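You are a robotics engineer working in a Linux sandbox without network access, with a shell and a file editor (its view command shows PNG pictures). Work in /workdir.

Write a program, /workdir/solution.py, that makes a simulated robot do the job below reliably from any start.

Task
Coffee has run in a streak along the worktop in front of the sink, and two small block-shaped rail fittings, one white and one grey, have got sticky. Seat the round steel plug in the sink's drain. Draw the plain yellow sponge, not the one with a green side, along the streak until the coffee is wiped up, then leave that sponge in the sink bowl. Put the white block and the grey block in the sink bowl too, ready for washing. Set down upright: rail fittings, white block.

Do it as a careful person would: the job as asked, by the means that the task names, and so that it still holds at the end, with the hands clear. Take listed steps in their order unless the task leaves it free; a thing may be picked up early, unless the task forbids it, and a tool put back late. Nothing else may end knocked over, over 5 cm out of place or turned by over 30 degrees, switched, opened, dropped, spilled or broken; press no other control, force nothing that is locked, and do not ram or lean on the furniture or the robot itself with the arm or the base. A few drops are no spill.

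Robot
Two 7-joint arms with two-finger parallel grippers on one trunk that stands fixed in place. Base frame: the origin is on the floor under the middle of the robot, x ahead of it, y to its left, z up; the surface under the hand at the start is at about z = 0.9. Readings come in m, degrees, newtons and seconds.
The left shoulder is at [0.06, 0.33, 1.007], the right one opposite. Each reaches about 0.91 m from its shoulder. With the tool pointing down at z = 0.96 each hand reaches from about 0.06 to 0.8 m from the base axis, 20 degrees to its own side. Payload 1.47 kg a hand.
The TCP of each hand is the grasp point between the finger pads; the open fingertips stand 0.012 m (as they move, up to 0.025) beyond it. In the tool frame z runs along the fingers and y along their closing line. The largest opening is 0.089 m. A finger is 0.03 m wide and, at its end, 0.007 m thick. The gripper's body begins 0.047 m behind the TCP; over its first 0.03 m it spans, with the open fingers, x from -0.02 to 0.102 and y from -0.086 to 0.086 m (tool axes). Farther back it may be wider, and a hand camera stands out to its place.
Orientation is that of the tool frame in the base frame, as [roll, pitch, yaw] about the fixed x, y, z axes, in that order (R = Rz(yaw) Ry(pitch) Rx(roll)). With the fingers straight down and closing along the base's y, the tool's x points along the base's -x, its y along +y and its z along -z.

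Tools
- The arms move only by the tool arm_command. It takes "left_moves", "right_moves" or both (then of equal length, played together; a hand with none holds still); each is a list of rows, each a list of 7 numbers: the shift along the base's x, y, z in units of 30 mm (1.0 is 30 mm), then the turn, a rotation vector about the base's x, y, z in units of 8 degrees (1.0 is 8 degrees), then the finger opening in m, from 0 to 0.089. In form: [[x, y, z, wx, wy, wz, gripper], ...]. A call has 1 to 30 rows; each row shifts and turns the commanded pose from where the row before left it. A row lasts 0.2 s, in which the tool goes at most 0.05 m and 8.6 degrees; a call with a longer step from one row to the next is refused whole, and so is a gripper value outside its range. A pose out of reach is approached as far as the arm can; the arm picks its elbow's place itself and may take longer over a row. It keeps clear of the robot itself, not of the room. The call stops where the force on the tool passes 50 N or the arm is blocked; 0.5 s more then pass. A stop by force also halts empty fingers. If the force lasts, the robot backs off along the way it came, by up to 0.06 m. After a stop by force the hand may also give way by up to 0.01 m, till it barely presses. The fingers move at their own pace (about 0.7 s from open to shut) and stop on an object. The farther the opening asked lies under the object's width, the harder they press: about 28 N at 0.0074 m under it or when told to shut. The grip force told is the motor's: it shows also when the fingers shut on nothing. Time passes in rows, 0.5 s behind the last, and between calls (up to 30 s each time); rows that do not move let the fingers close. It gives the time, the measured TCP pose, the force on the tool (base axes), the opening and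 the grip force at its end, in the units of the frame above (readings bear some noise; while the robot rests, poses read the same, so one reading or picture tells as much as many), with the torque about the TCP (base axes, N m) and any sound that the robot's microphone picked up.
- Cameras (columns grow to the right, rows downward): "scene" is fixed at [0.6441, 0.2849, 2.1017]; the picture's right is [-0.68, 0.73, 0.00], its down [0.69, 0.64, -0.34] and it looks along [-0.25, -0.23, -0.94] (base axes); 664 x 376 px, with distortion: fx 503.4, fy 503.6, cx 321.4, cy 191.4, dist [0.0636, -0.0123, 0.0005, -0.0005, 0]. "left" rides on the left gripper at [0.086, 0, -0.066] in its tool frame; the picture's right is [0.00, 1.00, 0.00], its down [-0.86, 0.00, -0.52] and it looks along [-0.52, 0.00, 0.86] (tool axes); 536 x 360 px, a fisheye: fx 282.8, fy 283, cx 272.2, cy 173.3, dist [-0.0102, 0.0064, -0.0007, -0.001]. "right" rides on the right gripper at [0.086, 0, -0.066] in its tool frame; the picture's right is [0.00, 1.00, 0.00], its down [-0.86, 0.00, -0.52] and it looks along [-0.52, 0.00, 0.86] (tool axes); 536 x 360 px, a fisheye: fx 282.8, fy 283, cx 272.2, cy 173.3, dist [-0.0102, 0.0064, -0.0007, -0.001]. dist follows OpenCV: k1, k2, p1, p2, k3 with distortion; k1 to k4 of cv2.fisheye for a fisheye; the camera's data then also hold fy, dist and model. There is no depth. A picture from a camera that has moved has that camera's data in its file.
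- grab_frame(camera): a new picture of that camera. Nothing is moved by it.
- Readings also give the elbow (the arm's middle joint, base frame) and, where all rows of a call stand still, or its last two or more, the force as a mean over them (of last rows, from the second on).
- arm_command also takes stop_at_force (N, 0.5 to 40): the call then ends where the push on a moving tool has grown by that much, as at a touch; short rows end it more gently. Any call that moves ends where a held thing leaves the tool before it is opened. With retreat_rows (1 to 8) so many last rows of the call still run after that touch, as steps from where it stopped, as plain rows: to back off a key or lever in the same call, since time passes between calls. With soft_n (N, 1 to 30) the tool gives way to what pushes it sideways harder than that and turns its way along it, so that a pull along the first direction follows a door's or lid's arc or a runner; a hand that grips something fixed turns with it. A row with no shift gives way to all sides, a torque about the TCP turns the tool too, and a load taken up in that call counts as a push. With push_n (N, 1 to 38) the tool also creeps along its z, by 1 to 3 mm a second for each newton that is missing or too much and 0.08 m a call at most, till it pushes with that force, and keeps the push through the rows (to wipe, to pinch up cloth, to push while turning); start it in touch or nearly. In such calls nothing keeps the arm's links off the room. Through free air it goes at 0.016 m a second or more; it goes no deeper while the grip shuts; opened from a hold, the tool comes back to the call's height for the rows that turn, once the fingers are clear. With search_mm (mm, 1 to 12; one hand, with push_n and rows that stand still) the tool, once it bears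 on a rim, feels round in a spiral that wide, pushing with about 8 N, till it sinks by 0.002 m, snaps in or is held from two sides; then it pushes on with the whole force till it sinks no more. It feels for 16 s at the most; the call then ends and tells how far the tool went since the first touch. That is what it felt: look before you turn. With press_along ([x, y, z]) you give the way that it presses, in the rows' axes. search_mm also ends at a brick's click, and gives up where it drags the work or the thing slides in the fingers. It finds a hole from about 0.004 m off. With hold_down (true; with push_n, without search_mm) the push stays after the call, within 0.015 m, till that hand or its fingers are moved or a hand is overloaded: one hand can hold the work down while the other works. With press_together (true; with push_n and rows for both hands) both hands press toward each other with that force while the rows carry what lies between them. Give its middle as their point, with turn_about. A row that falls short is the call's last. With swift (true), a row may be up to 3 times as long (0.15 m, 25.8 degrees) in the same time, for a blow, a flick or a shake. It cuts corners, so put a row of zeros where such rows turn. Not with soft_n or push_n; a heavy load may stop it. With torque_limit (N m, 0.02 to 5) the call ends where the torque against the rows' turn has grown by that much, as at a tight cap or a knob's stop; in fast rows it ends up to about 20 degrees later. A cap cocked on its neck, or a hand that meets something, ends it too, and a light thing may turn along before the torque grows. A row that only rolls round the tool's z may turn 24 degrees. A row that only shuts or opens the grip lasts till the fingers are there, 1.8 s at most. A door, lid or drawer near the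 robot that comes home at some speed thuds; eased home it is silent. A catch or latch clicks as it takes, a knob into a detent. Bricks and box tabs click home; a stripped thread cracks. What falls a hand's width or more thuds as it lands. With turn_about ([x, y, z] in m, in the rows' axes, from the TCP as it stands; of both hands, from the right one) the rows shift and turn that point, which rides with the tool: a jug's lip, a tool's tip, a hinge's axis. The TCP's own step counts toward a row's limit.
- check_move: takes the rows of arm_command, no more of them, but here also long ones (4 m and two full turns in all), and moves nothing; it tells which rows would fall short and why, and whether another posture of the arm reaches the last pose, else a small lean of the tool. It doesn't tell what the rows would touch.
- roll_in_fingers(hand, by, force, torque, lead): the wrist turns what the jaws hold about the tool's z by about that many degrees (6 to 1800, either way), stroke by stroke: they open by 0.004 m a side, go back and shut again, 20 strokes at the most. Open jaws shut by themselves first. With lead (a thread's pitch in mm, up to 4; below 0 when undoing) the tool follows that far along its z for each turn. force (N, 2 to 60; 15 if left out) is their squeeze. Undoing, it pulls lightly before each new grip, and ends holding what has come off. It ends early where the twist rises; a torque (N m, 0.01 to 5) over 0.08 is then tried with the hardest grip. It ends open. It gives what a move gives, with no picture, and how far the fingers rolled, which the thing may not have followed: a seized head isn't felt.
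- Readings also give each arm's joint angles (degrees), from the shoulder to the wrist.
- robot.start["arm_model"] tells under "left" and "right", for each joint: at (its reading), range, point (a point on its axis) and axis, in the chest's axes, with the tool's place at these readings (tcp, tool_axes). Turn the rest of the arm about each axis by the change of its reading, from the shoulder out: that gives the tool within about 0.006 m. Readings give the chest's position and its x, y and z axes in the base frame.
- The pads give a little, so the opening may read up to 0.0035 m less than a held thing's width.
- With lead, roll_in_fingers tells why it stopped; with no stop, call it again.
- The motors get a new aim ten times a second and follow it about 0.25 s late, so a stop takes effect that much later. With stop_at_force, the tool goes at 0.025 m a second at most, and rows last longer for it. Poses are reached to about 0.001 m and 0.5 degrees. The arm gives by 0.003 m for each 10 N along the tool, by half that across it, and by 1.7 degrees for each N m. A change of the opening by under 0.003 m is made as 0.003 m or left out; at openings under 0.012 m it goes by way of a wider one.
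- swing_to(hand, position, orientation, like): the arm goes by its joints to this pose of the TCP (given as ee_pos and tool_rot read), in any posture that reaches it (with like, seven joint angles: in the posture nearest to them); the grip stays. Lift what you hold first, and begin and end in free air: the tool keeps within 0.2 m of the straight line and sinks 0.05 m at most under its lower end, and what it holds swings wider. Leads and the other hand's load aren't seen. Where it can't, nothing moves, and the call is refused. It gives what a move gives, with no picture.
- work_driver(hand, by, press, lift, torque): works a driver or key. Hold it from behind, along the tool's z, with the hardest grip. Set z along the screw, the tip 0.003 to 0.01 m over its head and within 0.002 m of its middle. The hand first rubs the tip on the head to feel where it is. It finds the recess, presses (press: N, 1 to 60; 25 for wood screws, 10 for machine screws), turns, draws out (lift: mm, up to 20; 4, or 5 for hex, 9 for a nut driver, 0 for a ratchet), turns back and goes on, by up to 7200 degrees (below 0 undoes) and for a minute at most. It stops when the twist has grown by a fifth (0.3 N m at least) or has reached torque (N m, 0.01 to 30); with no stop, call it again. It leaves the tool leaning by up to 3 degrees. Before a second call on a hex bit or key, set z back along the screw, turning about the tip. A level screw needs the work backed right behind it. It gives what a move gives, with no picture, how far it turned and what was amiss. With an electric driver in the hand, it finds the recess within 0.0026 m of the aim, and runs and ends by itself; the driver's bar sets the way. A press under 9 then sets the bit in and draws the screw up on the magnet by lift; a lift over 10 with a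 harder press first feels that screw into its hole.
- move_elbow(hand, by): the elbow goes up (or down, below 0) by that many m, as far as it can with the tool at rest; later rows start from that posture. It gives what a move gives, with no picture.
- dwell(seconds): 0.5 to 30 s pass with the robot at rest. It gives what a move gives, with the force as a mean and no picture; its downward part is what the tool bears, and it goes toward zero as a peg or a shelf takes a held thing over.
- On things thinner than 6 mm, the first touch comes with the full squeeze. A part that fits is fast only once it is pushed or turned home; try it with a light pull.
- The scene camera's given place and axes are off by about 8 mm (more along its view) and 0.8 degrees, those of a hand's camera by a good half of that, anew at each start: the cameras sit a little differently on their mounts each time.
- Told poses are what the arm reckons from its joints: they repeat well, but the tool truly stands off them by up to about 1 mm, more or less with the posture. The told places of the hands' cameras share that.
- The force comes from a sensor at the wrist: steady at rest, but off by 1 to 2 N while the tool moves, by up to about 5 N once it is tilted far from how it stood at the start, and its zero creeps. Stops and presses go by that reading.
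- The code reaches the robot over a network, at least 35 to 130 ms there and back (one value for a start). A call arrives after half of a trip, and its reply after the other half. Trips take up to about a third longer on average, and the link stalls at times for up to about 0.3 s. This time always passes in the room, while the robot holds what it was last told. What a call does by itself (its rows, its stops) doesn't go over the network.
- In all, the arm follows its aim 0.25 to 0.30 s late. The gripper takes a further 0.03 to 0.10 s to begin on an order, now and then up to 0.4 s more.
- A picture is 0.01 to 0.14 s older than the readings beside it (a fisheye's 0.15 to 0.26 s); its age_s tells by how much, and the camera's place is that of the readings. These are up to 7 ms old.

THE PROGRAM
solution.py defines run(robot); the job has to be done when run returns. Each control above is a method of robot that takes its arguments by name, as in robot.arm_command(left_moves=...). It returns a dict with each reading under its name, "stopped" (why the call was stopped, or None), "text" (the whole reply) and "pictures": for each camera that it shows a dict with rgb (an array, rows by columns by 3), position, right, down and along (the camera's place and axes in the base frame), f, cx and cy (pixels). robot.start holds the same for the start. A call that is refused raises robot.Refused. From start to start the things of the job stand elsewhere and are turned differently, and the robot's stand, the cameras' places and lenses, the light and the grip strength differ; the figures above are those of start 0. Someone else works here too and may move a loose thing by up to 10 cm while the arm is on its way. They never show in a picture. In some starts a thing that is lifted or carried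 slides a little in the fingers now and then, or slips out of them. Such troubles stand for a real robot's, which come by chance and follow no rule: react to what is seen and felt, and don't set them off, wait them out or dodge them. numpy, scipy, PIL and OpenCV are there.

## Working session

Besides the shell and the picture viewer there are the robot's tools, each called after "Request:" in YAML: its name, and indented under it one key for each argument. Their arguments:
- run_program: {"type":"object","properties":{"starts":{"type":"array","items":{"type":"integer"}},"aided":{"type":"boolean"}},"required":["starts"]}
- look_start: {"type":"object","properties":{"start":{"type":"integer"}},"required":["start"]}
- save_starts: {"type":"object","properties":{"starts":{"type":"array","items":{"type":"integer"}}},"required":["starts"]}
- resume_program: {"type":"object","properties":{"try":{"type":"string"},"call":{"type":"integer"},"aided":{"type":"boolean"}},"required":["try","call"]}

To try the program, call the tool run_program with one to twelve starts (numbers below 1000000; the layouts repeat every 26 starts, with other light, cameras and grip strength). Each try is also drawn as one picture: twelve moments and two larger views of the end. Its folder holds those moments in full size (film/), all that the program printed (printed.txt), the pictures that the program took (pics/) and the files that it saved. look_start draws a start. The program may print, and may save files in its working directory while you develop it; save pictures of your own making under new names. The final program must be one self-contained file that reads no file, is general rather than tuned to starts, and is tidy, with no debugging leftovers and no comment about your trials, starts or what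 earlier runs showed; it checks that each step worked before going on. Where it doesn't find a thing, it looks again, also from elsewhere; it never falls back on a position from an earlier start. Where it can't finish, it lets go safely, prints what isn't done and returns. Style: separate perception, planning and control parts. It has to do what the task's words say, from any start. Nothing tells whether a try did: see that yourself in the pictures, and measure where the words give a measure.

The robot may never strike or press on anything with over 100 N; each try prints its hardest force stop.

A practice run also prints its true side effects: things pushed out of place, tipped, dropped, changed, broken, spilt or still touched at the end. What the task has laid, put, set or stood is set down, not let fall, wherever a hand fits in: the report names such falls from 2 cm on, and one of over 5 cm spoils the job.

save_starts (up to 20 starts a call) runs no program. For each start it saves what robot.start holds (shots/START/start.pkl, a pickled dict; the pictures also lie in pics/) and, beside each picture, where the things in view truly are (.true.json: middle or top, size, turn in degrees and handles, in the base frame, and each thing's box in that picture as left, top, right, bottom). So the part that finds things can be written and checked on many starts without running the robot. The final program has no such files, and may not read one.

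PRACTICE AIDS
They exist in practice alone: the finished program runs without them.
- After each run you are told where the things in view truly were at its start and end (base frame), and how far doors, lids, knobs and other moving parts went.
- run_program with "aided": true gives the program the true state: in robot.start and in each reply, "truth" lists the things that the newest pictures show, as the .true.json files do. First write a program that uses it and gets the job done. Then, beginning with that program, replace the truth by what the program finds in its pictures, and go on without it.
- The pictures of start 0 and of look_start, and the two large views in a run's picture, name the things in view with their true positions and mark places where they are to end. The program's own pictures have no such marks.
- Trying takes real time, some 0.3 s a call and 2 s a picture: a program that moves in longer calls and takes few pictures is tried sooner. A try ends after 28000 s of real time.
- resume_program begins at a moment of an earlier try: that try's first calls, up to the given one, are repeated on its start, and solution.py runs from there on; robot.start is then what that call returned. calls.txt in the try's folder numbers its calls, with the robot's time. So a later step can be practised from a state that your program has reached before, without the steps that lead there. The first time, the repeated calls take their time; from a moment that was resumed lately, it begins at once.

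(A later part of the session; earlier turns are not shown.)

```bash
cd /workdir; ls; wc -l src/*.py dev/wrap.py; cat src/a_head.py
```

```text
dev
pics
runs
shots
solution.py
src
start0
  175 src/a_head.py
  381 src/b_see.py
  215 src/c_plan.py
  307 src/d_route.py
  133 src/e_control.py
  299 src/f_job.py
   59 dev/wrap.py
 1569 total
"""Plug the sink, wipe up the coffee, and put the sponge and both rail fittings in the bowl.

The file has five parts: shapes of the things, perception, planning, control and the job.
Lengths are in metres and angles in degrees, in the robot's base frame. A tool pose is
[x, y, z, yaw, tilt, side]: yaw is not wrapped, so it also tells how the wrist is wound up.
"""
import copy
import itertools
from dataclasses import dataclass, replace

import cv2
import numpy as np
from scipy.ndimage import map_coordinates, minimum_filter1d
from scipy.optimize import least_squares, minimize
from scipy.spatial.transform import Rotation


class Trouble(Exception):
    """A step did not work out."""


class OutOfReach(Trouble):
    """There is no room for the hand round a thing."""


# ======================================================================================
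# Shapes of the things
# ======================================================================================

HANDS = ("left", "right")
OPEN = 0.089
CAMERA_ON_TOOL = np.array([0.086, 0.0, -0.066])

WORKTOP_Z = 0.900
BOARD_Z = WORKTOP_Z + 0.004             # the steel drainboard lies on the worktop
FLOOR_Z = BOARD_Z - 0.150               # the floor of the bowl

# The sink unit, measured from its drain.
DRAIN_RADIUS = 0.035
DRAIN_RINGS = ((0.0, 0.004), (0.0115, 0.002), (0.0210, 0.003), (0.0275, 0.002), (0.0350, 0.0015))
BOWL_HALF = np.array([0.170, 0.150])
BOWL_CORNER = 0.050
SINK_LOW, SINK_HIGH = np.array([-0.232, -0.237]), np.array([0.275, 0.645])
WORKTOP_FRONT, UPSTAND, WALL = -0.290, 0.291, 0.305
UPSTAND_HEIGHT = 0.042
TAP = (                                 # tubes: (radius, points as x, y, height over the board)
    (0.026, [(0.221, 0.189, 0.000), (0.221, 0.189, 0.045)]),
    (0.018, [(0.221, 0.189, 0.045), (0.221, 0.189, 0.115)]),
    (0.025, [(0.218, 0.188, 0.036), (0.180, 0.145, 0.097)]),
    (0.008, [(0.178, 0.149, 0.099), (0.114, 0.184, 0.094)]),
    (0.014, [(0.221, 0.189, 0.085), (0.221, 0.189, 0.300), (0.212, 0.181, 0.335),
             (0.190, 0.160, 0.362), (0.160, 0.132, 0.370), (0.128, 0.102, 0.356),
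             (0.104, 0.080, 0.323), (0.089, 0.066, 0.273)]),
)

PLUG_RADIUS, PLUG_THICKNESS = 0.0335, 0.004
KNOB_RADIUS, PLUG_HEIGHT = 0.008, 0.017
PLUG, SPONGE, WHITE, GREY = "plug", "yellow sponge", "white block", "grey block"
BLOCKS = (WHITE, GREY)
SIZES = {PLUG: (2 * PLUG_RADIUS, 2 * PLUG_RADIUS, PLUG_HEIGHT), SPONGE: (0.090, 0.056, 0.032),
         WHITE: (0.056, 0.040, 0.044), GREY: (0.048, 0.040, 0.046)}
SQUASHED_SPONGE = 0.045                 # its width in the fingers
OVERHANG = {WHITE: 0.0025}              # its top plate stands out over its body

COLOURS = {                             # hue, how far it may be off, least saturation
    "red": (355, 18, 0.50), "blue": (230, 20, 0.50), "teal": (186, 16, 0.28),
    "green": (135, 42, 0.13), "yellow": (49, 11, 0.60),
}


@dataclass(frozen=True)
class Standing:
    """A tall loose thing that the arms have to keep away from."""
    profile: list           # rows of (height, half length, half width) of its oval body
    tubes: list = ()        # (radius, points) of parts that stand out
    colour: str = ""
    marks: list = ()        # rows of (x, y, z, radius) of balls that fill its coloured parts


def round_body(*rows):
    return [(height, radius, radius) for height, radius in rows]


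BOTTLES = {
    "water bottle": Standing(
        round_body((0, 0.035), (0.185, 0.035), (0.232, 0.017), (0.257, 0.017)),
        colour="blue", marks=[(0, 0, 0.249, 0.016)]),
    "red spray": Standing(
        [(0, 0.046, 0.025), (0.100, 0.046, 0.025), (0.126, 0.040, 0.023), (0.169, 0.016, 0.016),
         (0.204, 0.016, 0.016)],
        [(0.014, [(-0.032, 0, 0.201), (-0.007, 0, 0.216), (0.046, 0, 0.217)]),
         (0.008, [(0.026, 0, 0.206), (0.039, 0, 0.172)])],
        colour="red",
        marks=[(0.028, 0, 0.030, 0.018), (0.028, 0, 0.095, 0.019), (0.012, 0, 0.140, 0.020),
               (0, 0, 0.180, 0.016), (-0.015, 0, 0.210, 0.014), (0.015, 0, 0.218, 0.012),
               (0.040, 0, 0.219, 0.008), (0.033, 0, 0.188, 0.005)]),
    "white spray": Standing(
        [(0, 0.055, 0.030), (0.115, 0.055, 0.030), (0.145, 0.048, 0.028), (0.195, 0.020, 0.020),
         (0.235, 0.020, 0.020)],
        [(0.020, [(-0.040, 0, 0.245), (0.053, 0, 0.249)]),
         (0.012, [(0.030, 0, 0.238), (0.046, 0, 0.196)])],
        colour="teal",
        marks=[(0.006 + 0.023 * np.cos(angle), 0.026, 0.067 + 0.030 * np.sin(angle), 0.001)
               for angle in np.arange(8) * np.pi / 4]
        + [(-0.025, 0.025, 0.074, 0.004), (-0.005, 0.027, 0.067, 0.004)]),
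    "floor cleaner": Standing(
        round_body((0, 0.043), (0.160, 0.043), (0.236, 0.022), (0.266, 0.022)),
        colour="red", marks=[(0, 0, 0.2515, 0.016)]),
    "toilet cleaner": Standing(
        round_body((0, 0.040), (0.165, 0.040), (0.230, 0.020), (0.260, 0.020), (0.292, 0.005)),
        colour="red", marks=[(0, 0, 0.271, 0.009), (0, 0, 0.287, 0.004)]),
}
TUB, TUB_RIM_RADIUS, TUB_RIM_HEIGHT = "washing tub", 0.109, 0.150
STANDING = {**BOTTLES, TUB: Standing(round_body((0, 0.108), (0.150, 0.115), (0.260, 0.115)))}


@dataclass
class Thing:
    """Where something stands: the middle of its foot, and the heading of its long side."""
    name: str
    foot: np.ndarray
    yaw: float = 0.0
    size: tuple = (0.0, 0.0, 0.0)
    score: float = 0.0

    def points(self, local):
        return np.asarray(local, float) @ turn_z(self.yaw).T + self.foot

    def local(self, points):
        return (points - self.foot) @ turn_z(self.yaw)


def turn_z(degrees):
    return Rotation.from_euler("z", degrees, degrees=True).as_matrix()


def tool_axes(pose):
    """The tool's axes (as columns) for one pose or an array of poses."""
    pose = np.asarray(pose, float)
    angles = pose[..., 3:].reshape(-1, 3) * [1, -1, 1]
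    axes = Rotation.from_euler("ZYX", angles, degrees=True).as_matrix() * [-1, 1, -1]
    return axes.reshape(pose.shape[:-1] + (3, 3))


def wrap(angle, period=360.0):
    return (angle + period / 2) % period - period / 2


def length(vectors):
    return np.linalg.norm(vectors, axis=-1)


def lattice(*axes):
    """Every combination of the given values, one to a row."""
    return np.stack(np.meshgrid(*axes, indexing="ij"), -1).reshape(-1, len(axes)).astype(float)


def circle(count):
    angles = np.linspace(0, 2 * np.pi, count, endpoint=False)
    return np.stack([np.cos(angles), np.sin(angles), np.zeros(count)], 1)



def inside_bowl(offsets):
    """How far points, given from the drain, lie inside the bowl's wall."""
    beyond = np.abs(offsets[..., :2]) - (BOWL_HALF - BOWL_CORNER)
    return BOWL_CORNER - length(np.maximum(beyond, 0)) - np.minimum(beyond.max(-1), 0)


def surface_z(offset):
    """The height of what a thing stands on at this place, given from the drain."""
    if inside_bowl(offset) > 0:
        return FLOOR_Z
    on_board = ((SINK_LOW < offset[:2]) & (offset[:2] < SINK_HIGH)).all()
    return BOARD_Z if on_board else WORKTOP_Z
```

```bash
cd /workdir; cat src/c_plan.py
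```

```text
# ======================================================================================
# Planning
# ======================================================================================

class Kinematics:
    """One arm, for many postures at once (joint angles in radians)."""

    def __init__(self, model, chest, chest_axes):
        to_base = np.asarray(chest_axes, float)
        self.rest = np.radians(model["at"])
        self.limits = np.radians(model["range"])
        self.points = np.asarray(model["point"]) @ to_base + chest
        self.axes = np.asarray(model["axis"]) @ to_base
        self.axes /= length(self.axes)[:, None]
        self.tcp = np.asarray(model["tcp"]) @ to_base + chest
        self.tool = Rotation.from_matrix((np.asarray(model["tool_axes"]) @ to_base).T).as_matrix()
        self.skews = [np.cross(np.eye(3), axis) for axis in self.axes]
        self.link_balls = self._link_balls()

    def _link_balls(self):
        """Balls round the links at rest, as rows of (last joint before it, x, y, z, radius)."""
        shoulder, elbow, wrist, flange = self.points[[1, 3, 5, 6]]
        back = self.axes[4] * np.sign(self.axes[4] @ (elbow - wrist))
        up = -self.tool[:, 2]
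        head = flange + up * ((wrist - flange) @ up)
        aside = self.axes[5] * np.sign(self.axes[5, 1] * shoulder[1])
        balls = [(2, shoulder + (elbow - shoulder) * t, 0.075) for t in (0.5, 0.75, 1.0)]
        balls += [(2, elbow + aside * 0.05, 0.065)]
        balls += [(3, wrist + back * 0.33, 0.065), (3, wrist + back * 0.27, 0.055)]
        balls += [(4, wrist + back * t, 0.046) for t in (0.21, 0.17, 0.13)]
        balls += [(4, wrist + back * t + aside * s, 0.040) for t, s in
                  ((0.17, 0.035), (0.13, 0.060), (0.09, 0.068), (0.045, 0.065), (0.0, 0.060))]
        balls += [(5, wrist + (head - wrist) * t, 0.045) for t in (0.0, 0.33, 0.67)]
        return np.array([(joint, *centre, radius) for joint, centre, radius in balls])

    def frames(self, joints):
        """The turn and shift of every link from where it is at rest."""
        change = joints - self.rest
        turn, shift = np.eye(3), np.zeros(3)
        turns, shifts = [], []
        for i, skew in enumerate(self.skews):
            angle = change[..., i, None, None]
            own = np.eye(3) + np.sin(angle) * skew + (1 - np.cos(angle)) * (skew @ skew)
            shift = shift + (turn @ (self.points[i] - own @ self.points[i])[..., None])[..., 0]
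            turn = turn @ own
            turns.append(turn)
            shifts.append(shift)
        return np.stack(turns, -3), np.stack(shifts, -2)

    def balls(self, joints):
        turns, shifts = self.frames(joints)
        link = self.link_balls[:, 0].astype(int)
        centres = (turns[..., link, :, :] @ self.link_balls[:, 1:4, None])[..., 0]
        return centres + shifts[..., link, :], self.link_balls[:, 4]

    def follow(self, joints, paths):
        """The postures along paths of poses, by least joint motion as the robot takes them.

        Also gives how far the tool falls short at each pose."""
        aims = tool_axes(paths)
        joints = np.broadcast_to(joints, (len(paths), 7))
        postures, misses = [], []
        for step in range(paths.shape[1]):
            for _ in range(2):
                turns, shifts = self.frames(joints)
                tcp = turns[:, 6] @ self.tcp + shifts[:, 6]
                tool = turns[:, 6] @ self.tool
                pivots = (turns @ self.points[..., None])[..., 0] + shifts
                axes = (turns @ self.axes[..., None])[..., 0]
                rates = np.concatenate([np.cross(axes, tcp[:, None] - pivots), 0.2 * axes], -1)
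                twist = np.cross(tool, aims[:, step], axis=1).sum(-1) / 2
                error = np.concatenate([paths[:, step, :3] - tcp, 0.2 * twist], -1)
                normal = rates.transpose(0, 2, 1) @ rates + 1e-4 * np.eye(6)
                change = (rates @ np.linalg.solve(normal, error[..., None]))[..., 0]
                joints = joints + np.clip(change, -0.3, 0.3)
            postures.append(joints)
            misses.append(length(error))
        return np.stack(postures, 1), np.stack(misses, 1)

    def room_in_joints(self, joints):
        """The least distance of any joint from its stop or from a stretched elbow, in degrees."""
        room = np.minimum(joints - self.limits[:, 0], self.limits[:, 1] - joints).min(-1)
        return np.degrees(np.minimum(room, joints[..., 3] - np.radians(22)))


def fingertip_reach(opening):
    """How far the fingertips stand beyond the TCP: they swing on links of 55 mm."""
    return np.sqrt(0.055 ** 2 - (opening / 2 - 0.009) ** 2) - 0.030


def gripper_balls(opening):
    """Balls round the gripper, as rows of (x, y, z, radius) in the tool frame."""
    tip, pad = fingertip_reach(opening), opening / 2
    knee = [np.interp(opening, [0, 0.04, OPEN], values)
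            for values in ([0.045, 0.062, 0.078], [-0.042, -0.049, -0.068])]
    root = np.array([pad + 0.008, tip - 0.040])
    finger = [(x, pad + 0.0035, tip - 0.004, 0.0045) for x in (-0.012, -0.004, 0.004, 0.012)]
    finger += [(x, pad + 0.007, tip - z, 0.0075)
               for x in (-0.010, 0, 0.010) for z in (0.015, 0.026, 0.037)]
    finger += [(x, *(root + (knee - root) * 0.3), 0.008) for x in (-0.007, 0.007)]
    finger += [(x, *(root + (knee - root) * t), 0.009) for x in (-0.005, 0.005) for t in (0.55, 0.8, 1)]
    finger += [(0, (knee[0] + 0.047) / 2, knee[1] - 0.009, 0.009)]
    balls = finger + [(x, -y, z, r) for x, y, z, r in finger]
    balls += [(x, y, -0.057, 0.012) for x in (-0.012, 0.012) for y in np.linspace(-0.042, 0.042, 6)]
    balls += [(0, y * (0.054 - r), z, r) for y in (-1, 0, 1)
              for z, r in ((-0.075, 0.027), (-0.095, 0.031), (-0.115, 0.034), (-0.135, 0.037))]
    balls += [(0, 0, z, 0.041) for z in (-0.160, -0.185, -0.210, -0.235, -0.258)]
    balls += [(0, y, -0.165, 0.013) for y in (-0.045, 0.045)]
    balls += [(-0.047, y, z, 0.014) for y in (-0.007, 0.007) for z in (-0.088, -0.110)]
    balls += [(0.094, 0, -0.080, 0.021)]
    balls += [(0.080 - 0.040 * t, 0, -0.093 - 0.026 * t, 0.009) for t in (0, 0.33, 0.67, 1)]
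    return np.array(balls)


def load_balls(thing, pose):
    """Balls round a box-shaped thing that the tool holds at this pose, in the tool frame."""
    size = np.array(thing.size)
    radius = min(0.008, size[2] / 2)
    spans = [np.linspace(radius, s - radius, int(s / 0.02) + 2) for s in size]
    centres = thing.points(lattice(*spans) - size * [0.5, 0.5, 0])
    return np.column_stack([(centres - pose[:3]) @ tool_axes(pose), np.full(len(centres), radius)])


def tube_distance(points, start, end, radius):
    """The distance to a round rod, made a little longer so that bends have no gaps."""
    span = length(end - start)
    offsets = points - (start + end) / 2
    along = offsets @ (end - start) / span
    across = length(offsets - along[..., None] * (end - start) / span)
    return joined_distance(across - radius, np.abs(along) - span / 2 - 0.25 * radius)


def body_distance(local, profile):
    """The distance to an upright body of oval sections."""
    height, half_length, half_width = profile.T
    long, wide = (np.interp(local[..., 2], height, half) for half in (half_length, half_width))
    slope = np.interp(local[..., 2], (height[1:] + height[:-1]) / 2,
                      np.diff(half_length) / np.diff(height))
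    beyond = np.maximum(np.abs(local[..., 0]) - (long - wide), 0)
    sideways = (np.hypot(beyond, local[..., 1]) - wide) / np.hypot(1, slope)
    return joined_distance(sideways, local[..., 2] - height[-1])


def joined_distance(first, second):
    """The distance to what lies behind two surfaces that meet at a right angle."""
    outside = np.hypot(np.maximum(first, 0), np.maximum(second, 0))
    return outside + np.minimum(np.maximum(first, second), 0)


class Workspace:
    """A grid of the distance to the nearest obstacle, round the sink."""
    CELL, FAR = 0.005, 0.11

    def __init__(self, drain, standing):
        self.drain = drain
        self.low = np.array([drain[0] - 0.44, drain[1] - 0.66, FLOOR_Z - 0.02])
        shape = (np.array([0.80, 1.40, 0.66]) / self.CELL).astype(int)
        self.ticks = [low + self.CELL * np.arange(n) for low, n in zip(self.low, shape)]
        x, y, z = (t.astype(np.float32) for t in np.meshgrid(*self.ticks, indexing="ij", sparse=True))
        x, y = x - np.float32(drain[0]), y - np.float32(drain[1])
        hollow = np.maximum(inside_bowl(np.stack(np.broadcast_arrays(x, y), -1)), WORKTOP_FRONT - x)
        self.grid = joined_distance(hollow.astype(np.float32), z - BOARD_Z)
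        upstand = joined_distance(UPSTAND - x, z - (WORKTOP_Z + UPSTAND_HEIGHT))
        for distance in (z - FLOOR_Z, WALL - x, upstand, self.FAR):
            np.minimum(self.grid, distance, out=self.grid)
        for radius, points in TAP:
            self.add_tube(radius, np.array(points) + [drain[0], drain[1], BOARD_Z])
        for thing in standing:
            self.add_standing(thing)

    def _add(self, low, high, distance):
        window = tuple(slice(*np.searchsorted(t, [a - self.FAR, b + self.FAR]))
                       for t, a, b in zip(self.ticks, low, high))
        points = np.stack(np.meshgrid(*(t[w] for t, w in zip(self.ticks, window)), indexing="ij"), -1)
        self.grid[window] = np.minimum(self.grid[window], distance(points))

    def add_tube(self, radius, points):
        for start, end in zip(points, points[1:]):
            self._add(np.minimum(start, end) - radius, np.maximum(start, end) + radius,
                      lambda p: tube_distance(p, start, end, radius))

    def add_standing(self, thing):
        shape = STANDING[thing.name]
        profile = np.array(shape.profile)
        reach, top = profile[:, 1].max(), profile[-1, 0]
        self._add(thing.foot - [reach, reach, 0], thing.foot + [reach, reach, top],
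                  lambda p: body_distance(thing.local(p), profile))
        for radius, points in shape.tubes:
            self.add_tube(radius, thing.points(points))

    def add_box(self, thing):
        half = np.array(thing.size) / 2

        def distance(points):
            beyond = np.abs(thing.local(points) - [0, 0, half[2]]) - half
            return length(np.maximum(beyond, 0)) + np.minimum(beyond.max(-1), 0)
        self._add(thing.foot - length(half), thing.foot + 2 * length(half), distance)

    def with_things(self, things):
        """A copy in which these small things are obstacles, too."""
        other = copy.copy(self)
        other.grid = self.grid.copy()
        for thing in things:
            other.add_box(thing)
        return other

    def distance(self, points):
        cells = np.moveaxis((points - self.low) / self.CELL, -1, 0)
        return map_coordinates(self.grid, cells, order=1, mode="nearest")

    def tool_clearance(self, poses, balls):
        centres = balls[:, :3] @ np.swapaxes(tool_axes(poses), -1, -2) + poses[..., None, :3]
        return (self.distance(centres) - balls[:, 3]).min(-1)
```

```bash
cd /workdir; cat src/d_route.py
```

```text
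POSE_SCALE = np.array([1, 1, 1, 0.002, 0.003, 0.003])   # how far a turn moves the hand's parts
LEAST_CLEARANCE, ARM_MARGIN = 0.003, 0.005
GRASP_HEIGHT = 0.68                                     # as a share of a block's height
HOVER = 0.030                                           # from here a load is lowered by touch


def raised(pose, height):
    return pose + np.array([0, 0, height, 0, 0, 0])


def spread(corners, count):
    """Evenly spaced poses along lines of corner poses; corners is (lines, corners, 6)."""
    legs = length(np.diff(corners, axis=1) * POSE_SCALE) + 1e-9
    ends = np.cumsum(legs, 1)
    marks = ends[:, -1:] * np.linspace(0, 1, count)
    share = np.clip((marks[..., None] - (ends - legs)[:, None]) / legs[:, None], 0, 1)
    return corners[:, :1] + share @ np.diff(corners, axis=1), ends[:, -1]


def densify(corners, step=0.004):
    corners = np.array(corners, float)[None]
    return spread(corners, int(spread(corners, 2)[1][0] / step) + 2)[0][0]


@dataclass
class Route:
    poses: np.ndarray
    clearance: np.ndarray       # of the hand, its load and the arm, at each pose
    joints: np.ndarray          # the posture at the end


@dataclass
class Grasp:
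    pose: np.ndarray
    entry: np.ndarray           # the pose from which the hand slides on in a straight line
    opening: float
    width: float
    cost: float = 0.0

    def way_out(self):
        return [raised(self.pose, 0.008), self.entry]


class Hold:
    """A thing in the fingers, which square it up with themselves as they close."""

    def __init__(self, thing, grasp):
        self.grasp = grasp
        self.thing = replace(thing, yaw=thing.yaw + wrap(grasp.pose[3] - thing.yaw, 90))
        self.level = grasp.pose * [1, 1, 1, 1, 1, 0]    # the pose at which it stands upright
        pivot = thing.foot + [0, 0, GRASP_HEIGHT * thing.size[2]]
        self.level[:3] = pivot + tool_axes(self.level) @ ((grasp.pose[:3] - pivot) @ tool_axes(grasp.pose))
        self.balls = np.vstack([gripper_balls(grasp.width), load_balls(self.thing, self.level)])

    def poses(self, feet, turns):
        """The tool poses that put the thing on these feet, turned by these angles."""
        arm = self.level[:3] - self.thing.foot
        poses = np.tile(self.level, (len(feet), 1))
        poses[:, :3] = feet + Rotation.from_euler("z", turns, degrees=True).apply(arm)
        poses[:, 3] += turns
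        return poses

    def thing_at(self, pose):
        """Where the thing stands once it is let go at this pose."""
        turn = pose[3] - self.level[3]
        foot = pose[:3] + turn_z(turn) @ (self.thing.foot - self.level[:3])
        return replace(self.thing, foot=foot, yaw=self.thing.yaw + turn)


@dataclass
class Planner:
    """Finds ways for one arm through one workspace."""
    arm: Kinematics
    space: Workspace

    def sweep(self, joints, paths, balls):
        """Along each path: the gap of every ball, how far it is out of reach, and the postures."""
        postures, misses = self.arm.follow(joints, paths)
        links, radii = self.arm.balls(postures)
        tool = balls[:, :3] @ np.swapaxes(tool_axes(paths), -1, -2) + paths[..., None, :3]
        gaps = np.concatenate([self.space.distance(tool) - balls[:, 3],
                               self.space.distance(links) - radii - ARM_MARGIN], -1)
        strain = np.maximum(4 - self.arm.room_in_joints(postures), 0) / 10
        strain += np.maximum(misses - 0.008, 0) * 50
        return gaps, strain, postures

    def check(self, joints, corners, balls, least=LEAST_CLEARANCE):
        """The route through these corners, or None if it is out of reach or too tight."""
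        poses = densify(corners)
        gaps, strain, postures = (a[0] for a in self.sweep(joints, poses[None], balls))
        clearance = gaps.min(-1)
        if (strain > strain[0] + 0.1).any() or strain[-1] > 0:
            return None
        if clearance.min() < min(least, clearance[0] - 0.001):
            return None
        return Route(poses, clearance, postures[-1])

    def route(self, joints, start, goal, balls):
        """A roomy route from start to goal, straight if possible, or None."""
        straight = self.check(joints, [start, goal], balls)
        if straight and straight.clearance.min() >= min(0.025, *straight.clearance[[0, -1]]) - 0.001:
            return straight
        random = np.random.default_rng(0)
        open_air = self.space.drain + [-0.09, 0.06, 0.33]
        between = start + (goal - start) * np.array([0.15, 0.5, 0.85])[:, None]
        seeds = [between.copy() for _ in range(5)]
        seeds[1][:, 2] += 0.08
        seeds[2][1, :3] = open_air
        for seed, rise in ((seeds[3], 0.07), (seeds[4], 0.15)):
            seed[0], seed[2] = start, goal
            seed[[0, 2], :3] -= tool_axes(seed[[0, 2]])[..., 2] * rise
            seed[1, :3] = (open_air + seed[[0, 2], :3].mean(0)) / 2
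        best = np.array(seeds)
        for scatter in np.geomspace(0.05, 0.006, 12):
            parents = best[random.integers(len(best), size=56)]
            moved = random.random((56, 3, 1)) < 0.6
            vias = np.concatenate([best, parents + moved * random.normal(0, scatter, parents.shape)
                                   * [1, 1, 1, 500, 250, 120]])
            ends = [np.broadcast_to(end, (len(vias), 1, 6)) for end in (start, goal)]
            paths, travel = spread(np.concatenate([ends[0], vias, ends[1]], 1), 48)
            gaps, strain, _ = self.sweep(joints, paths, balls)
            nearness = (np.exp(-np.maximum(gaps, 0) / 0.006) - np.minimum(gaps, 0) / 0.001).sum(-1)
            cost = travel * (1 + 15 * nearness.mean(-1) + 300 * strain.mean(-1))
            best = vias[np.argsort(cost)[:6]]
        for vias in best:
            found = self.check(joints, [start, *vias, goal], balls)
            if found:
                return found
        return straight

    def ranked(self, joints, start, grasps, count=1500):
        """The unlike grasps that the arm reaches, cheapest first, with the wrist's winding filled in."""
        tries = []
        for grasp in sorted(grasps, key=lambda g: g.cost)[:count]:
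            turn = wrap(grasp.pose[3] - start[3])
            for winding in (turn, turn - 360 * np.sign(turn)):
                shift = np.array([0, 0, 0, start[3] + winding - grasp.pose[3], 0, 0])
                tries.append(replace(grasp, pose=grasp.pose + shift, entry=grasp.entry + shift))
        if not tries:
            return []
        there = spread(np.array([[start, g.entry] for g in tries]), 32)[0]
        onto = spread(np.array([[g.entry, g.pose] for g in tries]), 4)[0]
        postures, misses = (a[:, -4:] for a in self.arm.follow(joints, np.concatenate([there, onto], 1)))
        links, radii = self.arm.balls(postures)
        gaps = (self.space.distance(links) - radii - ARM_MARGIN).min((1, 2))
        fine = (self.arm.room_in_joints(postures).min(1) > 6) & (misses[:, 0] < 0.004)
        reached = [replace(g, cost=g.cost + tightness(gap) + abs(g.pose[3] - start[3]) / 500)
                   for g, gap, ok in zip(tries, gaps, fine) if ok and gap > LEAST_CLEARANCE]
        unlike = {}
        for grasp in sorted(reached, key=lambda g: g.cost):
            unlike.setdefault(tuple(np.round(grasp.pose / [0.04, 0.04, 1, 8, 12, 8])), grasp)
        return list(unlike.values())


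def tightness(clearance):
    return 12 * np.exp(-np.maximum(clearance, -0.02) / 0.005)


def with_entries(space, poses, costs, opening, width, keep):
    """The best of these poses as grasps, each with the roomiest way to slide on and off."""
    balls = gripper_balls(opening)
    clearance = space.tool_clearance(poses, balls)
    order = np.argsort(costs + tightness(clearance))[:keep]
    order = order[clearance[order] > LEAST_CLEARANCE]
    if not len(order):
        return []
    poses, costs = poses[order], costs[order]
    leans = np.array([0, -20, 20, -40, 40])
    ways = np.repeat(poses[:, None], len(leans), 1)
    ways[..., 4] = np.clip(ways[..., 4] + leans, -65, 65)
    shifts = np.concatenate([-0.065 * tool_axes(ways)[..., 2], np.zeros_like(ways[..., 3:])], -1)
    along = poses[:, None, None] + shifts[:, :, None] * np.linspace(0, 1, 8)[:, None]
    total = tightness(space.tool_clearance(along, balls).min(-1)) + np.abs(leans) / 150
    return [Grasp(pose, pose + shift[way], opening, width, cost + totals[way])
            for pose, shift, cost, totals, way in zip(poses, shifts, costs, total, total.argmin(1))]


def block_grasps(space, block, freedom):
    """Grasps on two opposite sides of a block; the more freedom, the more they may be askew."""
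    steps = np.arange(-4 * freedom, 4 * freedom + 1)
    tilt, offset, depth = lattice(np.arange(-50, 51, 5), [-0.010, -0.005, 0, 0.005, 0.010],
                                  [0.008, 0.014, 0.020]).T
    grasps = []
    for quarter, skew, side, gap in lattice(range(4), 3.5 * steps, 2.0 * steps, [0.005, 0.011]):
        breadth, width = block.size[:2] if quarter % 2 == 0 else block.size[1::-1]
        span = width * np.cos(np.radians(skew)) + breadth * abs(np.sin(np.radians(skew)))
        opening = span + 0.025 * abs(np.sin(np.radians(side))) + 2 * gap
        if opening > OPEN:
            continue
        poses = np.zeros((len(tilt), 6))
        poses[:, 3], poses[:, 4], poses[:, 5] = block.yaw + 90 * quarter + skew, tilt, side
        axes = tool_axes(poses)
        poses[:, :3] = (block.foot + [0, 0, GRASP_HEIGHT * block.size[2]] + axes[..., 0] * offset[:, None]
                        - axes[..., 2] * (fingertip_reach(width) - depth)[:, None])
        costs = ((tilt / 45) ** 2 + np.abs(offset) * 40 + (0.020 - depth) * 40
                 + (skew / 14) ** 2 + (side / 8) ** 2 + (0.011 - gap) * 90)
        grasps += with_entries(space, poses, costs, opening, width, 20)
    return grasps


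def knob_grasps(space, plug):
    """Grasps on the plug's knob, with the lowest corner of the fingertips just over the disc."""
    width = 2 * KNOB_RADIUS
    poses = lattice([0], [0], [0], np.arange(0, 360, 15), np.arange(-20, 21, 5), [0])
    axes, slope = tool_axes(poses), np.sin(np.radians(poses[:, 4]))
    offset = 0.018 * np.abs(slope) * np.sign(axes[:, 2, 0])
    poses[:, :3] = plug.foot + axes[..., 0] * offset[:, None] - axes[..., 2] * fingertip_reach(width)
    poses[:, 2] += PLUG_THICKNESS + 0.003 + (0.015 - np.abs(offset)) * np.abs(slope)
    return [grasp for opening, cost in ((0.044, 0.0), (0.030, 0.5))
            for grasp in with_entries(space, poses, cost + 20 * slope ** 2, opening, width, len(poses))]


def sponge_grasps(space, sponge):
    """Grasps across the sponge that leave its lower part free to wipe with."""
    shifts, yaws = lattice([0, -0.012, 0.012], [0, 180]).T
    poses = np.zeros((len(shifts), 6))
    poses[:, :3] = sponge.points(lattice(shifts, [0], [0.010 + fingertip_reach(SQUASHED_SPONGE)]))
    poses[:, 3] = sponge.yaw + yaws
    return [grasp for opening, cost in ((0.080, 0.0), (0.066, 1.0))
            for grasp in with_entries(space, poses, cost + np.abs(shifts) * 80, opening,
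                                      SQUASHED_SPONGE, len(poses))]


def drain_places(space, hold):
    """Ways to lay the held plug on the drain."""
    turns = np.arange(-180.0, 180, 15)
    poses = hold.poses(np.tile(space.drain, (len(turns), 1)), turns)
    return with_entries(space, poses, 0 * turns, hold.grasp.opening, hold.grasp.width, len(turns))


def bowl_places(space, hold, others):
    """Ways to stand a held thing on the bowl's floor, clear of the wall and of what is there."""
    thing, grasp = hold.thing, hold.grasp
    spots = lattice(np.arange(-0.12, 0.121, 0.02), np.arange(-0.10, 0.101, 0.02), [0],
                    np.arange(-180, 180, 15))
    feet, turns = space.drain + spots[:, :3], spots[:, 3]
    outline = lattice([-0.5, 0, 0.5], [-0.5, 0, 0.5], [0]) * thing.size
    turned = Rotation.from_euler("z", thing.yaw + turns, degrees=True).as_matrix()
    outlines = outline @ np.swapaxes(turned, 1, 2) + feet[:, None]
    room = inside_bowl(outlines - space.drain).min(1) - 0.008
    for other in others:
        if inside_bowl(other.foot - space.drain) > 0:
            beyond = np.abs(other.local(outlines)[..., :2]) - np.array(other.size[:2]) / 2
            room = np.minimum(room, length(np.maximum(beyond, 0)).min(1))
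    costs = tightness(room * 0.6) + length(spots[:, :2]) * 4
    if thing.name == SPONGE:            # it goes to its own side, which leaves room for the blocks
        costs += 20 * spots[:, 1]
    fits = room > 0.010
    if not fits.any():
        return []
    return with_entries(space, hold.poses(feet[fits], turns[fits]), costs[fits], grasp.opening,
                        grasp.width, 200)


def plan_put(planner, joints, start, hold, others):
    """A place in the bowl for what is held and the route to just over it, or None."""
    if hold.thing.name == PLUG:
        places = drain_places(planner.space, hold)
    else:
        places = bowl_places(planner.space, hold, others)
    for place in planner.ranked(joints, start, places)[:4]:
        route = planner.route(joints, start, raised(place.pose, HOVER), hold.balls)
        if route:
            return place, route
    return None


def plan_pick(planner, joints, start, thing, others, failed):
    """A grasp from which the thing gets into the bowl, and the route to its entry, or None.

    Grasps that are much like one of the failed poses come last."""
    def ranked(grasps):
        for grasp in grasps:
            grasp.cost += 10 * sum(pose_distance(grasp.pose, pose) < 0.035 for pose in failed)
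        return planner.ranked(joints, start, grasps)

    space = planner.space
    if thing.name in BLOCKS:
        for freedom, good_enough in enumerate((2, 5, np.inf)):
            grasps = ranked(block_grasps(space, thing, freedom))
            if grasps and grasps[0].cost < good_enough:
                break
    else:
        grasps = ranked((knob_grasps if thing.name == PLUG else sponge_grasps)(space, thing))
    around = Planner(planner.arm, space.with_things([thing]))
    for grasp in grasps[:12]:
        hold, balls = Hold(thing, grasp), gripper_balls(grasp.opening)
        there = around.route(joints, start, grasp.entry, balls)
        onto = there and planner.check(there.joints, [grasp.entry, grasp.pose], balls)
        away = onto and planner.check(onto.joints, grasp.way_out(), hold.balls)
        if away and away.clearance.min() > 0 and plan_put(planner, away.joints, grasp.entry, hold, others):
            return grasp, there
    return None


def pose_distance(first, second):
    change = first - second
    return length(np.concatenate([change[:3], wrap(change[3:])]) * POSE_SCALE)


def wiping_stroke(hold, drain, stain, inward):
    """The first and last pose of a stroke along the stain, with the sponge lengthwise."""
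    lane = drain[0] + (WORKTOP_FRONT + SINK_LOW[0]) / 2 + inward
    ends = stain[:, 1].min() + 0.022, stain[:, 1].max() - 0.005
    turn = -90 - hold.level[3]
    return hold.poses(lattice([lane], ends, [WORKTOP_Z]), np.full(2, turn))
```

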